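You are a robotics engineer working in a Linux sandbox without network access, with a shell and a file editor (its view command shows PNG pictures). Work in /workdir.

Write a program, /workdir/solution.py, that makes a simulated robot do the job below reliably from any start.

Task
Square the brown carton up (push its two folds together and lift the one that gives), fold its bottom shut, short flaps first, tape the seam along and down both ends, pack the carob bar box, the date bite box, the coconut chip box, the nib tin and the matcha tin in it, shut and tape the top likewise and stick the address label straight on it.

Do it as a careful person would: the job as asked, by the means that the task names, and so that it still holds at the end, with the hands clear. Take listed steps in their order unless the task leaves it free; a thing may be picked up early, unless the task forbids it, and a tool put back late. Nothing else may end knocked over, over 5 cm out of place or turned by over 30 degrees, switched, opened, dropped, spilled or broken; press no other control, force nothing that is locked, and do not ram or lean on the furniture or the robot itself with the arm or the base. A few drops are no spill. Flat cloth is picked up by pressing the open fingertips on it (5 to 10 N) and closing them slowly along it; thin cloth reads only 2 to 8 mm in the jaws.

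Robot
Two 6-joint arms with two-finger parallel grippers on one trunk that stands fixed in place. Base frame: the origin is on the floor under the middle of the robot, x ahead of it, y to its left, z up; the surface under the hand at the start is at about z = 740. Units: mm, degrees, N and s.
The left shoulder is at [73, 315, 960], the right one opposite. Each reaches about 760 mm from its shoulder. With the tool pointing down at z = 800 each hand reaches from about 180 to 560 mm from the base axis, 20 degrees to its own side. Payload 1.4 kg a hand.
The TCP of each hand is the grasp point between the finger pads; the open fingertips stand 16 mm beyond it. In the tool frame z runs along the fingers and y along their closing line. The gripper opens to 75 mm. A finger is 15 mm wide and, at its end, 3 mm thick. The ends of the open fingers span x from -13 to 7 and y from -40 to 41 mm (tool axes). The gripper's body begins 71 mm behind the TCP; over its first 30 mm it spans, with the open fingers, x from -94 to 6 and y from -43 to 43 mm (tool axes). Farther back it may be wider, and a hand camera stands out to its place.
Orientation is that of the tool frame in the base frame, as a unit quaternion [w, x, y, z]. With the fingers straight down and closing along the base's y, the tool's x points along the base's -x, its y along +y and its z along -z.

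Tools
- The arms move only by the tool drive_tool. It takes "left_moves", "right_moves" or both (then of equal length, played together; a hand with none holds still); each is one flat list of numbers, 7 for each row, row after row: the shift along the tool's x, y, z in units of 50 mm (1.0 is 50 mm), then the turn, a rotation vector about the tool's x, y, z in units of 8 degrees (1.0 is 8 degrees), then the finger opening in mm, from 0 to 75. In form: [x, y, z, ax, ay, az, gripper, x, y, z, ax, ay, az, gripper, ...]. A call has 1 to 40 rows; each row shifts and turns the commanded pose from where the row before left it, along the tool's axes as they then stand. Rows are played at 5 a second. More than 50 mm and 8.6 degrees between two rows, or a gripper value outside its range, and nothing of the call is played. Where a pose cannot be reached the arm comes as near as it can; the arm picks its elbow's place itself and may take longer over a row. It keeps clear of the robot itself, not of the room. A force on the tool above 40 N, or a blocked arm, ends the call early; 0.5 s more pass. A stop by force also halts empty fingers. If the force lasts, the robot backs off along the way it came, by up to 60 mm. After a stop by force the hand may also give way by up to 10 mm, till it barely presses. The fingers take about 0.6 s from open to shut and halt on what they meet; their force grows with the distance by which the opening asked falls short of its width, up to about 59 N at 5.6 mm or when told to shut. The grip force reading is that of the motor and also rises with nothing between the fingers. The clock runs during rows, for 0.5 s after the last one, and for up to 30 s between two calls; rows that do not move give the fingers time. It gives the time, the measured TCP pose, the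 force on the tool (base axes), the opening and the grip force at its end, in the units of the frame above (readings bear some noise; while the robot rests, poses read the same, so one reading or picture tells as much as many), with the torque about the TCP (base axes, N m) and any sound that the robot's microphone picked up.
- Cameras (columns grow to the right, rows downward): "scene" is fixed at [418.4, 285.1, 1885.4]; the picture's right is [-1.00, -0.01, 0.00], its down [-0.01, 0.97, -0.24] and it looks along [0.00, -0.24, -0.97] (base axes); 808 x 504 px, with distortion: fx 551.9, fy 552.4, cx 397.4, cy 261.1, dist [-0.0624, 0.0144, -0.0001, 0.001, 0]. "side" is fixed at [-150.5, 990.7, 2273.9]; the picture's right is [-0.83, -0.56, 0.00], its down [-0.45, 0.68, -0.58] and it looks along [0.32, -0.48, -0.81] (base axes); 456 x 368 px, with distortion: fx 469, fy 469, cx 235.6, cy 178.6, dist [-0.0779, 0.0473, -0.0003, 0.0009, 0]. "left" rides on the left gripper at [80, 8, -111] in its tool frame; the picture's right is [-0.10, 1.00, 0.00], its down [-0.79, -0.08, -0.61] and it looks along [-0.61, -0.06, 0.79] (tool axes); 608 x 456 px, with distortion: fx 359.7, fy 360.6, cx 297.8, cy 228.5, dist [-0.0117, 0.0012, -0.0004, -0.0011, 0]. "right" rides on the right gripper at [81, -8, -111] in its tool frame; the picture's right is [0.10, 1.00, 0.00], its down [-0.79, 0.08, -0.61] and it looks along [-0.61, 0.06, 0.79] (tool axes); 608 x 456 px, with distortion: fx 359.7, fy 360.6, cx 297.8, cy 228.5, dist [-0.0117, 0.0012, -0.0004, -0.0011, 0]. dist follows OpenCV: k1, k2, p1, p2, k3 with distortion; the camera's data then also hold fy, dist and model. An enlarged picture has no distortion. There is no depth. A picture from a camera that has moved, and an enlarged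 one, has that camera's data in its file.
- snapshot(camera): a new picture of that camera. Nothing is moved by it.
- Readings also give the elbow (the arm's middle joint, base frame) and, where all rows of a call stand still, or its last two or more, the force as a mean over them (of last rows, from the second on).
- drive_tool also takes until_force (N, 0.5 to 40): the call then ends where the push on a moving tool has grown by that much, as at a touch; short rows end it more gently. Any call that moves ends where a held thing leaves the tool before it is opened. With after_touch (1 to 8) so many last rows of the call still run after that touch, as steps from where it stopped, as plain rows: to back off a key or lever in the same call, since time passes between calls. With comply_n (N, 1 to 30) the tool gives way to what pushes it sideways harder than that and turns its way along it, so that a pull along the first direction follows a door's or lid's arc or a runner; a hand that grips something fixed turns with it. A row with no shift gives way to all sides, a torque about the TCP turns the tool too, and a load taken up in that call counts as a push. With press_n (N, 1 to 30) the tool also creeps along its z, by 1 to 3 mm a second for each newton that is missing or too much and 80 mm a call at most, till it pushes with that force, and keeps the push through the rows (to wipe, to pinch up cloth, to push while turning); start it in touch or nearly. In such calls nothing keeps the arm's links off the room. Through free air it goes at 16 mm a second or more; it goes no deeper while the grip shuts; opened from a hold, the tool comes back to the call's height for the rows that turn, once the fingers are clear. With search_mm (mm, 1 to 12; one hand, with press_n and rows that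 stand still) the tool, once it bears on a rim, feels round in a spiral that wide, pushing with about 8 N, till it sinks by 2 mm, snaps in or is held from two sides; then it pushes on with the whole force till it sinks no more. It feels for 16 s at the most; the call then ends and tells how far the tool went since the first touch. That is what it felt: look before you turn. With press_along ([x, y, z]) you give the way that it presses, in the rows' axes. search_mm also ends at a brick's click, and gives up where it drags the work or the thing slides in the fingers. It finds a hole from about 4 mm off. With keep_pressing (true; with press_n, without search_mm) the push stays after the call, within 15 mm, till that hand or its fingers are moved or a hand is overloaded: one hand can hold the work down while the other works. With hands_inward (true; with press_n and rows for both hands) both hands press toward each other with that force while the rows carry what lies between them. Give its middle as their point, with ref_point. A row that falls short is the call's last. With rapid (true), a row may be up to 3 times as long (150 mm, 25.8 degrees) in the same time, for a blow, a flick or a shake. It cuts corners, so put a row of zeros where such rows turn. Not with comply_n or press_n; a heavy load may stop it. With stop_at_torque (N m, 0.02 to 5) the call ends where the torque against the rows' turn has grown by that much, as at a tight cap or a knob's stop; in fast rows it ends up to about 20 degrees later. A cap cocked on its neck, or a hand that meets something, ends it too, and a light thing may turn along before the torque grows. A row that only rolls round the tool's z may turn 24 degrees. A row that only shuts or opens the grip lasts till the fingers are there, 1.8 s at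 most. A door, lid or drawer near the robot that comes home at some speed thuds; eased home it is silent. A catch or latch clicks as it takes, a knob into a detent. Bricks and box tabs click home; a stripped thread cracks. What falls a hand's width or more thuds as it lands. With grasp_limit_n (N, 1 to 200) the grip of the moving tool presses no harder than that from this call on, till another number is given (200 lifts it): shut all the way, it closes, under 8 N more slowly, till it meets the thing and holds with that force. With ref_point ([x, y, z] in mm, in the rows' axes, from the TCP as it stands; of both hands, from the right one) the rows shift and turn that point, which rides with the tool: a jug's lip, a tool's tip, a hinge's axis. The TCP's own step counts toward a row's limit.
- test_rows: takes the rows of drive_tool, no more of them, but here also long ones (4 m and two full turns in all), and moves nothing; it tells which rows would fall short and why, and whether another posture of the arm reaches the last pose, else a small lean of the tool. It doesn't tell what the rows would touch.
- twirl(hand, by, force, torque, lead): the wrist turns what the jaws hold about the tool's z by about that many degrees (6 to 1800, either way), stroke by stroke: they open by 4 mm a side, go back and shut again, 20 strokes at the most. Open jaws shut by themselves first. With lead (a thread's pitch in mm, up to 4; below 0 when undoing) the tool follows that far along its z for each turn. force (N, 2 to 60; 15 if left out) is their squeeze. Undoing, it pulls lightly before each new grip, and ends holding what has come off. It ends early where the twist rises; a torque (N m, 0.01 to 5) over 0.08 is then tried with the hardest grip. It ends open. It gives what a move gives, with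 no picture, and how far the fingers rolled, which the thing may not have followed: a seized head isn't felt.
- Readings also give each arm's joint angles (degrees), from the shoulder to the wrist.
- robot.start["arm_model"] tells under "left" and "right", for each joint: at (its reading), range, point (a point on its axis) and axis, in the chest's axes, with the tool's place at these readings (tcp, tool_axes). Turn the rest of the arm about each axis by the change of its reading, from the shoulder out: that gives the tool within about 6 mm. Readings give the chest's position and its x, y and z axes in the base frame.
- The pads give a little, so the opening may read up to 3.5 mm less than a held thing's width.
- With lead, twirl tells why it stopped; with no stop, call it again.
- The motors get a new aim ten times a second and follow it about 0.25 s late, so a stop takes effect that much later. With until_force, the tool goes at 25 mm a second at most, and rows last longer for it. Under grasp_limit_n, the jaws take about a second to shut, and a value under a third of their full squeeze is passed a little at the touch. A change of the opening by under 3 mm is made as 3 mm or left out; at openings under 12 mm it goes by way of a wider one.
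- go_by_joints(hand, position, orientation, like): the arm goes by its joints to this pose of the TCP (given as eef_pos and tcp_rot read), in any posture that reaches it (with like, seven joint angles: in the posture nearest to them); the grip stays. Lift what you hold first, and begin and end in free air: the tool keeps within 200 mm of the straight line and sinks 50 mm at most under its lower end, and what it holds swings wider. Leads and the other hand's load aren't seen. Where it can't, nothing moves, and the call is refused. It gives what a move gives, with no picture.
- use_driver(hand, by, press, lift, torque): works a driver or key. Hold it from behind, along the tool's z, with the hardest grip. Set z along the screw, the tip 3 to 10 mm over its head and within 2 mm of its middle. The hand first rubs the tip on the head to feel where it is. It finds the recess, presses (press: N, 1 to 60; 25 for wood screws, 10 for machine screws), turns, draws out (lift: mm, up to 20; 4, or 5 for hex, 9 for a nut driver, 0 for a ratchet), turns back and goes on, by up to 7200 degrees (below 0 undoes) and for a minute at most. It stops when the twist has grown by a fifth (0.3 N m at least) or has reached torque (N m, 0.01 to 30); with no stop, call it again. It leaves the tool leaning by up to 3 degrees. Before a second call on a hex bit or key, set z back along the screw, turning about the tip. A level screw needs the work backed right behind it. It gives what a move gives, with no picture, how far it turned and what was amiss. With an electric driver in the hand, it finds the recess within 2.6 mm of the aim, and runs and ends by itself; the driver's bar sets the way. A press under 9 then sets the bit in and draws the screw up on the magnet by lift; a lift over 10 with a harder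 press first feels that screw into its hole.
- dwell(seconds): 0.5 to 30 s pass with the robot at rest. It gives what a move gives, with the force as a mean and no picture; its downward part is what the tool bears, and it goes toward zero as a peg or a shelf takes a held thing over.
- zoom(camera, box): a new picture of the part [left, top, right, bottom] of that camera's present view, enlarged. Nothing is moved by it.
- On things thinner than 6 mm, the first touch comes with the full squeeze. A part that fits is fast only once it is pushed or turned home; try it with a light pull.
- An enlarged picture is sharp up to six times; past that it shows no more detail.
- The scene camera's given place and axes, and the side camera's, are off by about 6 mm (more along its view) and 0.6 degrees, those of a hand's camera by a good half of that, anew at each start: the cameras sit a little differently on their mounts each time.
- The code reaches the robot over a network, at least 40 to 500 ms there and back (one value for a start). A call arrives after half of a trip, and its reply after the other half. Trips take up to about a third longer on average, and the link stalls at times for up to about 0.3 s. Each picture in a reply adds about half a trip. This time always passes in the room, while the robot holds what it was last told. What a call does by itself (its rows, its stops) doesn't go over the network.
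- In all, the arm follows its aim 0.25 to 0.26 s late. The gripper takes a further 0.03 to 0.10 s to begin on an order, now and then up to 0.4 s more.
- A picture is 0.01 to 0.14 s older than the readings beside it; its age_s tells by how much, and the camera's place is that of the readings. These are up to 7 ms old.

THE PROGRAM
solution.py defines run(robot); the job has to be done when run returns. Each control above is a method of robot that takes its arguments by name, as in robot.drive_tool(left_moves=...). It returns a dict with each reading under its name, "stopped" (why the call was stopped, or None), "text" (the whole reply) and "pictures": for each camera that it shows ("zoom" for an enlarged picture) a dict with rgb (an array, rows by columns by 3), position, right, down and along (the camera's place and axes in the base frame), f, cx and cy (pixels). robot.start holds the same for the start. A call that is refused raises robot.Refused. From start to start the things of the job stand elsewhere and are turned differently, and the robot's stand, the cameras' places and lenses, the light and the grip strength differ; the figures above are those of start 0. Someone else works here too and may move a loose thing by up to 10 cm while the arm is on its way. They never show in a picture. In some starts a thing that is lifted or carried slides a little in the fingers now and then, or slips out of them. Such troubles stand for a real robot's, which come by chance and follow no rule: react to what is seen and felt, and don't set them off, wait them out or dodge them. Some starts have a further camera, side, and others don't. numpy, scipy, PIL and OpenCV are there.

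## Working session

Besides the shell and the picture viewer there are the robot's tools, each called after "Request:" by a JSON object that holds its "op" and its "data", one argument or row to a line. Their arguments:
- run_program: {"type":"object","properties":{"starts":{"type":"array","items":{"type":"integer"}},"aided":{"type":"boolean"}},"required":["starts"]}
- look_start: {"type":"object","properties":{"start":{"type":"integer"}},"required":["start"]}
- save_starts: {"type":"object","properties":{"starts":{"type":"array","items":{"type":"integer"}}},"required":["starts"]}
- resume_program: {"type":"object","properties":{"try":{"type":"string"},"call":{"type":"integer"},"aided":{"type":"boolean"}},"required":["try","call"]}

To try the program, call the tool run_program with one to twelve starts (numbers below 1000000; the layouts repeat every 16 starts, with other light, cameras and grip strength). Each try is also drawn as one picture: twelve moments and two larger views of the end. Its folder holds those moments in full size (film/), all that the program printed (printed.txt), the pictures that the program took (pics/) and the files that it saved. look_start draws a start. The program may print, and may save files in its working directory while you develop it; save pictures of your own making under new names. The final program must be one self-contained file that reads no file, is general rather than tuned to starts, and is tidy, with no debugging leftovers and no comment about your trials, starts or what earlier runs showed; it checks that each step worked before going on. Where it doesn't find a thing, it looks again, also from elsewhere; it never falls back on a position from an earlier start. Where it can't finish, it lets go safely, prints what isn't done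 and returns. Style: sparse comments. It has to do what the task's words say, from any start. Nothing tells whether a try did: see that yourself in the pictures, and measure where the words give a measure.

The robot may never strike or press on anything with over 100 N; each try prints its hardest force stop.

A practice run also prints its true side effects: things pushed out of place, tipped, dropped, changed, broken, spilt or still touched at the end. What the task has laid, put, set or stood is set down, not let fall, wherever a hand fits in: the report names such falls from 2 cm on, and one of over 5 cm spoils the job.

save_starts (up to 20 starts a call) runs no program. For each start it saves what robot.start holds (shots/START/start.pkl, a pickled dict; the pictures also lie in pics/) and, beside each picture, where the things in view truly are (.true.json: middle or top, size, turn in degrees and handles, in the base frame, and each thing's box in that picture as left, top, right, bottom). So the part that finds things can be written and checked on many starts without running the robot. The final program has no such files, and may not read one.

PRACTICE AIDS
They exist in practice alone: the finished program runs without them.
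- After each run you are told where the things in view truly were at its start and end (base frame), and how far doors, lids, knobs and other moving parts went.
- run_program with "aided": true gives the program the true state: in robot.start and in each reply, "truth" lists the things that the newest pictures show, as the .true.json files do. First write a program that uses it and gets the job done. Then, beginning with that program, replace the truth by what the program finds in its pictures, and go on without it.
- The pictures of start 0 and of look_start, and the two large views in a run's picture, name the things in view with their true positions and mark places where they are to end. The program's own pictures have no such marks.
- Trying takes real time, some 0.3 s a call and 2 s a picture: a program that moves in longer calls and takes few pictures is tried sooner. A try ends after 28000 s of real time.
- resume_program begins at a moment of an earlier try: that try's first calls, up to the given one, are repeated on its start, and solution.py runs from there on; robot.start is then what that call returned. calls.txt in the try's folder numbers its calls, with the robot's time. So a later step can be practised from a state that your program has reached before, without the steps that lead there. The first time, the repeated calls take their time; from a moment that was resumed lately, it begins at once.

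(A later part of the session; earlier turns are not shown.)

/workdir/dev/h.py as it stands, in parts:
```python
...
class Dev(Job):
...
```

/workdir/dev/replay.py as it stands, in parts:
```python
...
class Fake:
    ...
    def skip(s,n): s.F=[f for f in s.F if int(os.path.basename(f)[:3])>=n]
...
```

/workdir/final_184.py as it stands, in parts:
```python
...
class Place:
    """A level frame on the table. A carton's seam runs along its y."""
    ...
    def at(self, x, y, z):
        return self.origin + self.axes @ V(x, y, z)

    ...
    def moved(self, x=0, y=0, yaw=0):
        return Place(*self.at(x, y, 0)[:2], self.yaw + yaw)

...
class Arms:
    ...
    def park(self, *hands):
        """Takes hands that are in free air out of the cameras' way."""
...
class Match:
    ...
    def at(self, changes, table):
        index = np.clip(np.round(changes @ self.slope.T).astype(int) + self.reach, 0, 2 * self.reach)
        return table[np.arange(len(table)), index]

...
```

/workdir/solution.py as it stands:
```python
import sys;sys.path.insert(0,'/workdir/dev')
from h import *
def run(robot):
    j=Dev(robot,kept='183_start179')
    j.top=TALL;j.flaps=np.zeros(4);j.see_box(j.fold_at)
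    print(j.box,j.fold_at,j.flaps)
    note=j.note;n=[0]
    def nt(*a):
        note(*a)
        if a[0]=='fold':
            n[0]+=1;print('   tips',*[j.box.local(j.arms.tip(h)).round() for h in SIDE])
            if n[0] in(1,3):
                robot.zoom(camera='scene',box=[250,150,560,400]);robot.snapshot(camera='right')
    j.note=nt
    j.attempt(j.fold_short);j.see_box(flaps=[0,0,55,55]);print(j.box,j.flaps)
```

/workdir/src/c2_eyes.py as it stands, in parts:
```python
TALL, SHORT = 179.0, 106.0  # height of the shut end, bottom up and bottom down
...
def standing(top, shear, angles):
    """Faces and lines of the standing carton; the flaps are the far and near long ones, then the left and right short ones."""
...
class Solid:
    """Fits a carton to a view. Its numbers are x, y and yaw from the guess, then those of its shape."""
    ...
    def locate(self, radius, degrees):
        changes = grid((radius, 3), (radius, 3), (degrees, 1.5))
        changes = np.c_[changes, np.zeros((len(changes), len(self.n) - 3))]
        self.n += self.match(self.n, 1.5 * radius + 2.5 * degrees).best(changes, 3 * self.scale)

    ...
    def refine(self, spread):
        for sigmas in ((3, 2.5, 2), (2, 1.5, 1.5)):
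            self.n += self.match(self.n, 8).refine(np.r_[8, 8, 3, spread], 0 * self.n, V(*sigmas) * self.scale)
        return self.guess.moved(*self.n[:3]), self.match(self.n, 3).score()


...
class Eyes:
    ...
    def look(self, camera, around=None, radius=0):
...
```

```bash
cd /workdir; cp final_184.py solution.py; grep -n "^class Solid" -A62 src/c2_eyes.py; cd dev; cat > fb.py <<'E'
from replay import *
import time
run='183_start179';os.chdir('/tmp/'+run)
r=Fake(run);j=Dev(r,kept=run);j.quiet=("##",);j.arms.park();r.skip(198)
g=j.fold_at.moved(x=5,y=-5,yaw=-2);v=j.eyes.look('scene',g.at(0,0,.7*TALL),187)
for guess in (g,Place(368,-1,9)):
  for sh in (0,-3):
    s=Solid(v,lambda shear,*a:standing(TALL,shear,a),guess,[sh,0,0,0,0]);s.locate(42 if guess is g else 6,18 if guess is g else 3);print('loc',s.n)
    for k in range(2):
        print(guess,s.refine([3,.3,.3,.3,.3]),s.n[3:])
    print('  free',s.refine([3,3,3,3,3]),s.n[3:])
E
OMP_NUM_THREADS=1 timeout 60 python fb.py 2>&1 | tail -18
```

```text
146:class Solid:
147-    """Fits a carton to a view. Its numbers are x, y and yaw from the guess, then those of its shape."""
148-
149-    def __init__(self, view, shape, guess, numbers):
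150-        self.view, self.shape, self.guess, self.start = view, shape, guess, np.r_[0, 0, 0, numbers].astype(float)
151-        self.n, self.scale = self.start.copy(), view.scale(guess.origin + 100 * UP)
152-
153-    def placed(self, n):
154-        place = self.guess.moved(*n[:3])
155-        faces, ends, widths = self.shape(*n[3:])
156-        return place.origin + faces @ place.axes.T, place.origin + ends @ place.axes.T, widths
157-
158-    def match(self, n, mm):
159-        faces, ends, widths = self.placed(n)
160-        shown = unhidden(self.view.position, ends.mean(1), faces)
161-        return Match(self.view, lambda m: self.placed(m)[1], widths, n, int(mm * self.scale) + 4, shown)
162-
163-    def locate(self, radius, degrees):
164-        changes = grid((radius, 3), (radius, 3), (degrees, 1.5))
165-        changes = np.c_[changes, np.zeros((len(changes), len(self.n) - 3))]
166-        self.n += self.match(self.n, 1.5 * radius + 2.5 * degrees).best(changes, 3 * self.scale)
167-
168-    def scan(self, i, values):
169-        """Tries the values for one number, with a slight liking for the expected one."""
170-        def worth(value):
171-            match = self.match(np.where(np.arange(len(self.n)) == i, value, self.n), 3)
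172-            moving = np.abs(match.slope[:, i]) > 0
173-            share = (match.strength[moving].max(1).sum() + 2) / (match.seen[moving].max(1).sum() + 3)
174-            return share - min(0.09, 0.003 * abs(value - self.start[i]))
175-
176-        self.n[i] = max(values, key=worth)
177-
178-    def refine(self, spread):
179-        for sigmas in ((3, 2.5, 2), (2, 1.5, 1.5)):
180-            self.n += self.match(self.n, 8).refine(np.r_[8, 8, 3, spread], 0 * self.n, V(*sigmas) * self.scale)
181-        return self.guess.moved(*self.n[:3]), self.match(self.n, 3).score()
182-
183-
184-def fit_tube(view, guess, radius):
185-    """Place and angle of the opened carton, with a slight liking for a square one."""
186-    fits = []
187-    for angle in range(90, 15, -8):
188-        solid = Solid(view, lying, guess, [angle])
189-        solid.locate(radius, 15)
190-        place, score = solid.refine([4])
191-        fits.append(((place, solid.n[3]), score - 0.05 * (angle < 90)))
192-    return max(fits, key=lambda fit: fit[1])
193-
194-
195-def fit_box(view, guess, radius, top, likely):
196-    """Begins with the likely flaps, and with other shapes and turns only if they fit badly."""
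197-    flaps = likely[0]
198-    least = np.where(np.min(likely, 0) > V(180, 180, 45, 45), 42, -18)  # a short flap that has been folded stays so
199-    shapes = [[0, *angles] for angles in likely] + [[-7, *flaps], [7, *flaps], [0, *flaps[:2], 0, 0], [0, 0, 0, 55, 55], [-20, 0, 0, 0, 0]]
200-    turns = (0, 36, -36, 72, -72)
201-    starts = [(0, shape) for shape in shapes] if radius < 100 else [(a, shape) for shape in shapes[:2] for a in turns]
202-    fits = []
203-    for turn, shape in starts:
204-        solid = Solid(view, lambda shear, *angles: standing(top, shear, angles), guess.moved(yaw=turn), np.maximum(shape, [-90, *least]))
205-        solid.locate(radius, 18)
206-        for stage in range(3):
207-            for i in range(4, 8) if stage else ():
208-                solid.scan(i, np.arange(least[i - 4], 91, 6))
loc [-12.  -9.   0.   0.   0.   0.   0.   0.]
394,-12,11 (383,-22,11, np.float64(0.6120767886936224)) [-1.1 -0.  -1.5 -0.   0.2]
394,-12,11 (385,-22,11, np.float64(0.6341653212445202)) [-2.1  0.1 -2.9 -0.1  0.5]
  free (388,-23,11, np.float64(0.7218224705249209)) [-3.9  1.2 -7.5 -1.9  5.3]
loc [-12.   -9.    1.5  -3.    0.    0.    0.    0. ]
394,-12,11 (384,-23,13, np.float64(0.6518703709718637)) [-4.4  0.  -1.  -0.2  0.4]
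394,-12,11 (385,-23,12, np.float64(0.6522765587348284)) [-5.   0.  -1.9 -0.3  0.9]
  free (389,-24,11, np.float64(0.7424410018529769)) [-6.   1.4 -7.4 -1.8  6.6]
loc [ 3. -6.  3.  0.  0.  0.  0.  0.]
368,-1,9 (372,-8,13, np.float64(0.6366786512189958)) [-3.2  0.8  0.6 -0.3  0.1]
368,-1,9 (372,-8,13, np.float64(0.6449474778234018)) [-3.7  1.4  1.  -0.6  0.2]
  free (373,-10,12, np.float64(0.6741573798546316)) [-2.9  2.4  2.2 -3.3  2. ]
loc [ 3. -6.  3. -3.  0.  0.  0.  0.]
368,-1,9 (371,-5,12, np.float64(0.6500643276600088)) [-5.7  0.9  0.7 -0.3  0.4]
368,-1,9 (371,-2,12, np.float64(0.75984245356803)) [-8.7  1.6  1.4 -0.3  0.9]
  free (370,0,12, np.float64(0.7679550074345342)) [-10.5   2.1   3.    1.3  -0.2]
```

View /workdir/runs/183_start179/pics/198_zoom.png

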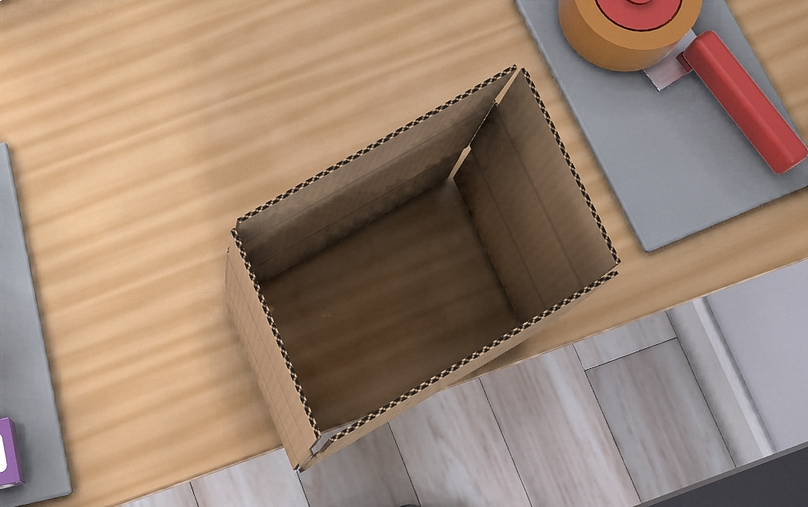

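```bash
cd /workdir && cmp solution.py final_184.py && echo same && python -m py_compile solution.py && wc solution.py && diff final_183.py final_184.py; grep -nE "open\(|imwrite|pickle|truth|np\.save|\.save\(" solution.py | head; grep -nE "#" solution.py | head -40
```

```text
same
  2225  14247 112118 solution.py
655,656c655,656
< def hub_row(view):
<     """The row down to which a held gun's hub, its widest red part, reaches in the hand's picture."""
---
> def see_hub(view):
>     """Half the width and the lowest row, in the hand's picture, of a held gun's hub, which is its widest red part."""
659c659
<     return max(((width, top + height) for _, top, width, height, _ in parts), default=(0, 0))[1]
---
>     return V(*max(((width / 2, top + height) for _, top, width, height, _ in parts), default=(0, 0)))
1263c1263
<         self.gun_held, self.hub_row, self.goods = False, 0, {}
---
>         self.gun_held, self.hub, self.goods = False, None, {}
1774c1774
<             self.hub_row = hub_row(self.eyes.look("right"))
---
>             self.hub = see_hub(self.eyes.look("right"))
1891c1891
<         if abs(hub_row(self.eyes.look("right")) - self.hub_row) > leeway:
---
>         if np.abs(see_hub(self.eyes.look("right")) - self.hub).max() > leeway:
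1110:    def half_open(self, guess):
1533:        place = self.box if raised else self.eyes.half_open(self.box)
19:STIFFNESS = np.array([78, 80, 80, 28, 11, 10.0])  # N m per radian
405:        self.colour = np.dstack([(r + g + b) / 3, r - b, 2 * g - r - b])  # brightness, warmth, greenness
411:        self.clear = 1 - cv2.dilate(grey, np.ones((9, 9))).astype(np.float32)  # away from grey things
413:        self.open = np.ones_like(self.clear)  # not behind the robot
619:TALL, SHORT = 179.0, 106.0  # height of the shut end, bottom up and bottom down
621:# Width, length and height of the goods, and their hues
625:PLATFORM = block((-86, 163), (-440, 440), (808, 858))  # the arms stand on it
628:TRAY = Pattern([block((-150, 150), (-95, 95), [BOARD])], border=10, doubt=0.05)  # the board under the goods
815:    least = np.where(np.min(likely, 0) > V(180, 180, 45, 45), 42, -18)  # a short flap that has been folded stays so
1160:FOLD_AT = Place(388, -8, 13)  # both hands reach the short flaps here
1161:TAPE_AT = Place(445, -20, 60)  # here the gun passes the holding arm
1162:ASIDE = Place(325, -100, 13), Place(428, -90, 53)  # the same, where the goods had to make way
1163:ROLLER, ROLL = V(141.5, -50.5, 0), V(37, 8.5, 0)  # in the gun's frame
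1167:# Ways to push the folds together: the lifting finger's lean and height, and the force
1171:# Where each good goes in the carton (across, along, underside), and the hand's pitch as it takes and leaves it
1175:PAD = 7  # from a fingertip's middle to what it touches
1176:FLAP_END = 90, 60  # place and pitch of a pinch that keeps the hand clear of the other flaps
1177:FOLDED = 33  # a flap that has been folded springs back no farther
1178:HOLD = 21  # N with which the left hand keeps the carton down
1387:            lean = np.interp(point[0], [255, 305], [0, 22]) * np.sin(rad(slant))  # upright beside the platform
1940:            if 1.2 < arms.width("left") < 8:  # a flap has sprung up between the fingers
2104:            for least in (width, width, height, height, height):  # it may have tipped on its side
```

```bash
cd /workdir && grep -n "hub_row\|self\.hub\b\|see_hub" solution.py; sed -n 652,660p solution.py; sed -n 1768,1778p solution.py; sed -n 1885,1898p solution.py; python - <<'E'
import solution as s, numpy as np, types
from PIL import Image
import inspect
print(callable(s.run))
E
```

```text
655:def see_hub(view):
1263:        self.gun_held, self.hub, self.goods = False, None, {}
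1774:            self.hub = see_hub(self.eyes.look("right"))
1891:        if np.abs(see_hub(self.eyes.look("right")) - self.hub).max() > leeway:
    return Place(*place.origin[:2], wrap(place.yaw)), score


def see_hub(view):
    """Half the width and the lowest row, in the hand's picture, of a held gun's hub, which is its widest red part."""
    red = cv2.morphologyEx((view.hue(RED, 0.3, 0.35) > 0.3).astype(np.uint8), cv2.MORPH_OPEN, np.ones((9, 9)))
    parts = cv2.connectedComponentsWithStats(red)[2][1:]
    return V(*max(((width / 2, top + height) for _, top, width, height, _ in parts), default=(0, 0)))

        seen = self.eyes.below("right", see_gun, self.gun, 0.25, 40, 12)
        self.gun = self.gun.moved(*self.gun.local(seen.origin)[:2] * V(trust, 0.8), 0.5 * (seen.yaw - self.gun.yaw))
        arms.go("right", self.at_gun(self.gun, spot, attitude, 0), speed=8)
        self.gun_held = True
        self.shut_on("right", "handle", 17, 27 + 15 * abs(attitude[1, 2]))
        if trust:
            self.hub = see_hub(self.eyes.look("right"))
        arms.untrim("right")
        arms.go("right", self.at_gun(self.gun, spot, attitude, 24), speed=6, push=3.5 * UP)

    def lay_gun(self, place, spot, attitude, up=24):
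    def run_tape(self, leeway):
        arms, roll = self.arms, self.roll
        del arms.sounds[:]
        arms.go("right", self.with_gun(-95, 240 - self.top, 0), by_joints=True, hold=0, push=4 * UP)
        arms.go("right", self.with_gun(-150, 30, 10), speed=20, hold=0)
        roll((-150, -10, 10), speed=15, gain=0.8)
        if np.abs(see_hub(self.eyes.look("right")) - self.hub).max() > leeway:
            raise Trouble("the tape gun has shifted in the fingers")
        roll((-145, -45, 10), speed=10, gain=0.8)
        roll((-136, -67, 10), speed=6)
        loose = arms.offset["right"]
        y, z = roll((-122, -67, 10), force=(3, 0), contact=1, speed=4, hold=3)
        roll((y, -67, 10), force=(8, 0), contact=1)
        for height in (-50, -33, -17):
True
```

```bash
cd /workdir && sed -n 1755,1768p solution.py; grep -n "grip_gun\|grasp_gun\|take_gun\|run_tape" solution.py; sed -n 1790,1850p solution.py
```

```text
    def see_gun(self):
        """If someone has moved the gun, its home has moved with it."""
        left, self.gun = self.gun, self.eyes.gun(self.gun)
        if not self.gun_held and not self.gun.near(left, 22, 12):
            self.gun_home = self.gun.moved(*left.local(self.gun_home.origin)[:2], self.gun_home.yaw - left.yaw)
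        self.gun_held = False

    def grasp_gun(self, spot, attitude, trust=0):
        """The hand's own view corrects the aim across the handle and, as far as it is trusted, along it."""
        arms = self.arms
        arms.go("right", self.at_gun(self.gun, spot, attitude, 120, GUN_OPENING), by_joints=True, spin=8, hold=0)
        arms.go("right", self.at_gun(self.gun, spot, attitude, 45))
        arms.settle("right")
        seen = self.eyes.below("right", see_gun, self.gun, 0.25, 40, 12)
1762:    def grasp_gun(self, spot, attitude, trust=0):
1813:                if self.attempt(self.grasp_gun, spot, hand):
1832:    def take_gun(self):
1843:        self.grasp_gun(TAPE_GRIP, TAPE_HAND, 0.7)
1885:    def run_tape(self, leeway):
1961:            self.run_tape(leeway)
1977:            self.take_gun()

    def off_wall(self, place, spot, attitude):
        """How far the wrist and its camera stay from the table's edge as the hand grips a gun that lies there."""
        p, R, _ = self.at_gun(place, spot, attitude, 0)
        points = (*links("right", ik("right", p, R)[0])[2:4], p + R @ V(90, 0, -120))
        return min(self.wall.local(V(*points))[:, 1] - (78, 78, 25))

    def has_room(self, place, spot, attitude, spare):
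        nearer = Place(*place.origin[:2] + V(0, 2 + 13 * spare), place.yaw)
        return (self.off_wall(place, spot, attitude) > 22 * spare
                and off_platform(*self.at_gun(place, spot, attitude, 0)[:2]) > 14 + 16 * spare
                and not self.arms.meets_robot("right", [self.at_gun(nearer, spot, attitude, up, GUN_OPENING) for up in (120, 45, 0)]))

    def turn_gun(self, goal):
        """The hand leans and grips off centre no more than it has to, to keep clear of the robot and of the table's edge."""
        def awkwardness(spot, hand, spare):
            cramp = max(0, 1 - self.off_wall(self.gun, spot, hand) / 48)
            return abs(hand[1, 2]) - hand[0, 2] / 4 + (TURN_GRIP - spot)[1] / 150 - spare / 3 + cramp

        hands = [rx(lean) @ ry(-pitch) @ DOWN for lean, pitch in product(range(-32, 25, 8), (18, 6, -6, -16))]
        grips = product((TURN_GRIP, TURN_GRIP - V(0, 7, 0)), hands, (0.4, 0))
        for spot, hand, spare in sorted(grips, key=lambda grip: awkwardness(*grip)):
            if all(self.has_room(place, spot, hand, spare) for place in (self.gun, goal)):
                if self.attempt(self.grasp_gun, spot, hand):
                    self.attempt(self.lay_gun, goal, spot, hand)
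                return
        raise Trouble("the tape gun lies out of reach")

    def handy(self, place, spare):
        """Tells whether the hand can take a gun that lies there the way that taping needs."""
        roll = ik("right", *self.at_gun(place, TAPE_GRIP, TAPE_HAND, 0)[:2])[0][5]
        return 0 < roll < 113 - 6 * spare and self.has_room(place, TAPE_GRIP, TAPE_HAND, spare)

    def handy_place(self):
        """The gun's home, turned about the roll and shifted no more than it takes."""
        home = self.gun_home
        for turn, shift in sorted(grid((176, 4), (30, 10)) + V(0, 30), key=lambda change: np.abs(change) @ (1, 0.2)):
            place = Place(*(home.at(*ROLL) - rz(home.yaw + turn) @ ROLL)[:2] + shift * V(-0.4, 1), home.yaw + turn)
            if self.handy(place, 1):
                return place
        raise Trouble("the tape gun lies out of reach")

    def take_gun(self):
        for _ in range(7):
            self.see_gun()
            goal = self.handy_place()
            if not self.handy(self.gun, 0) or not self.gun.near(goal, 40, 15):
                self.turn_gun(goal)
            elif self.attempt(self.lift_gun):
                return
        raise Trouble("the tape gun could not be picked up")

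    def lift_gun(self):
        self.grasp_gun(TAPE_GRIP, TAPE_HAND, 0.7)
        self.arms.go("right", self.at_gun(self.gun, TAPE_GRIP, TAPE_HAND, 140), hold=0)

    def hold_shut(self):
        """Presses both long flaps down, one finger on each, beyond the middle of the seam."""
        arms, A = self.arms, along_seam(25)
        arms.go("left", self.box.tip(0, 57, self.top + 95, A, 70), by_joints=True, hold=0)
        arms.go("left", self.box.tip(0, 57, self.top + 55, A), speed=15)
```

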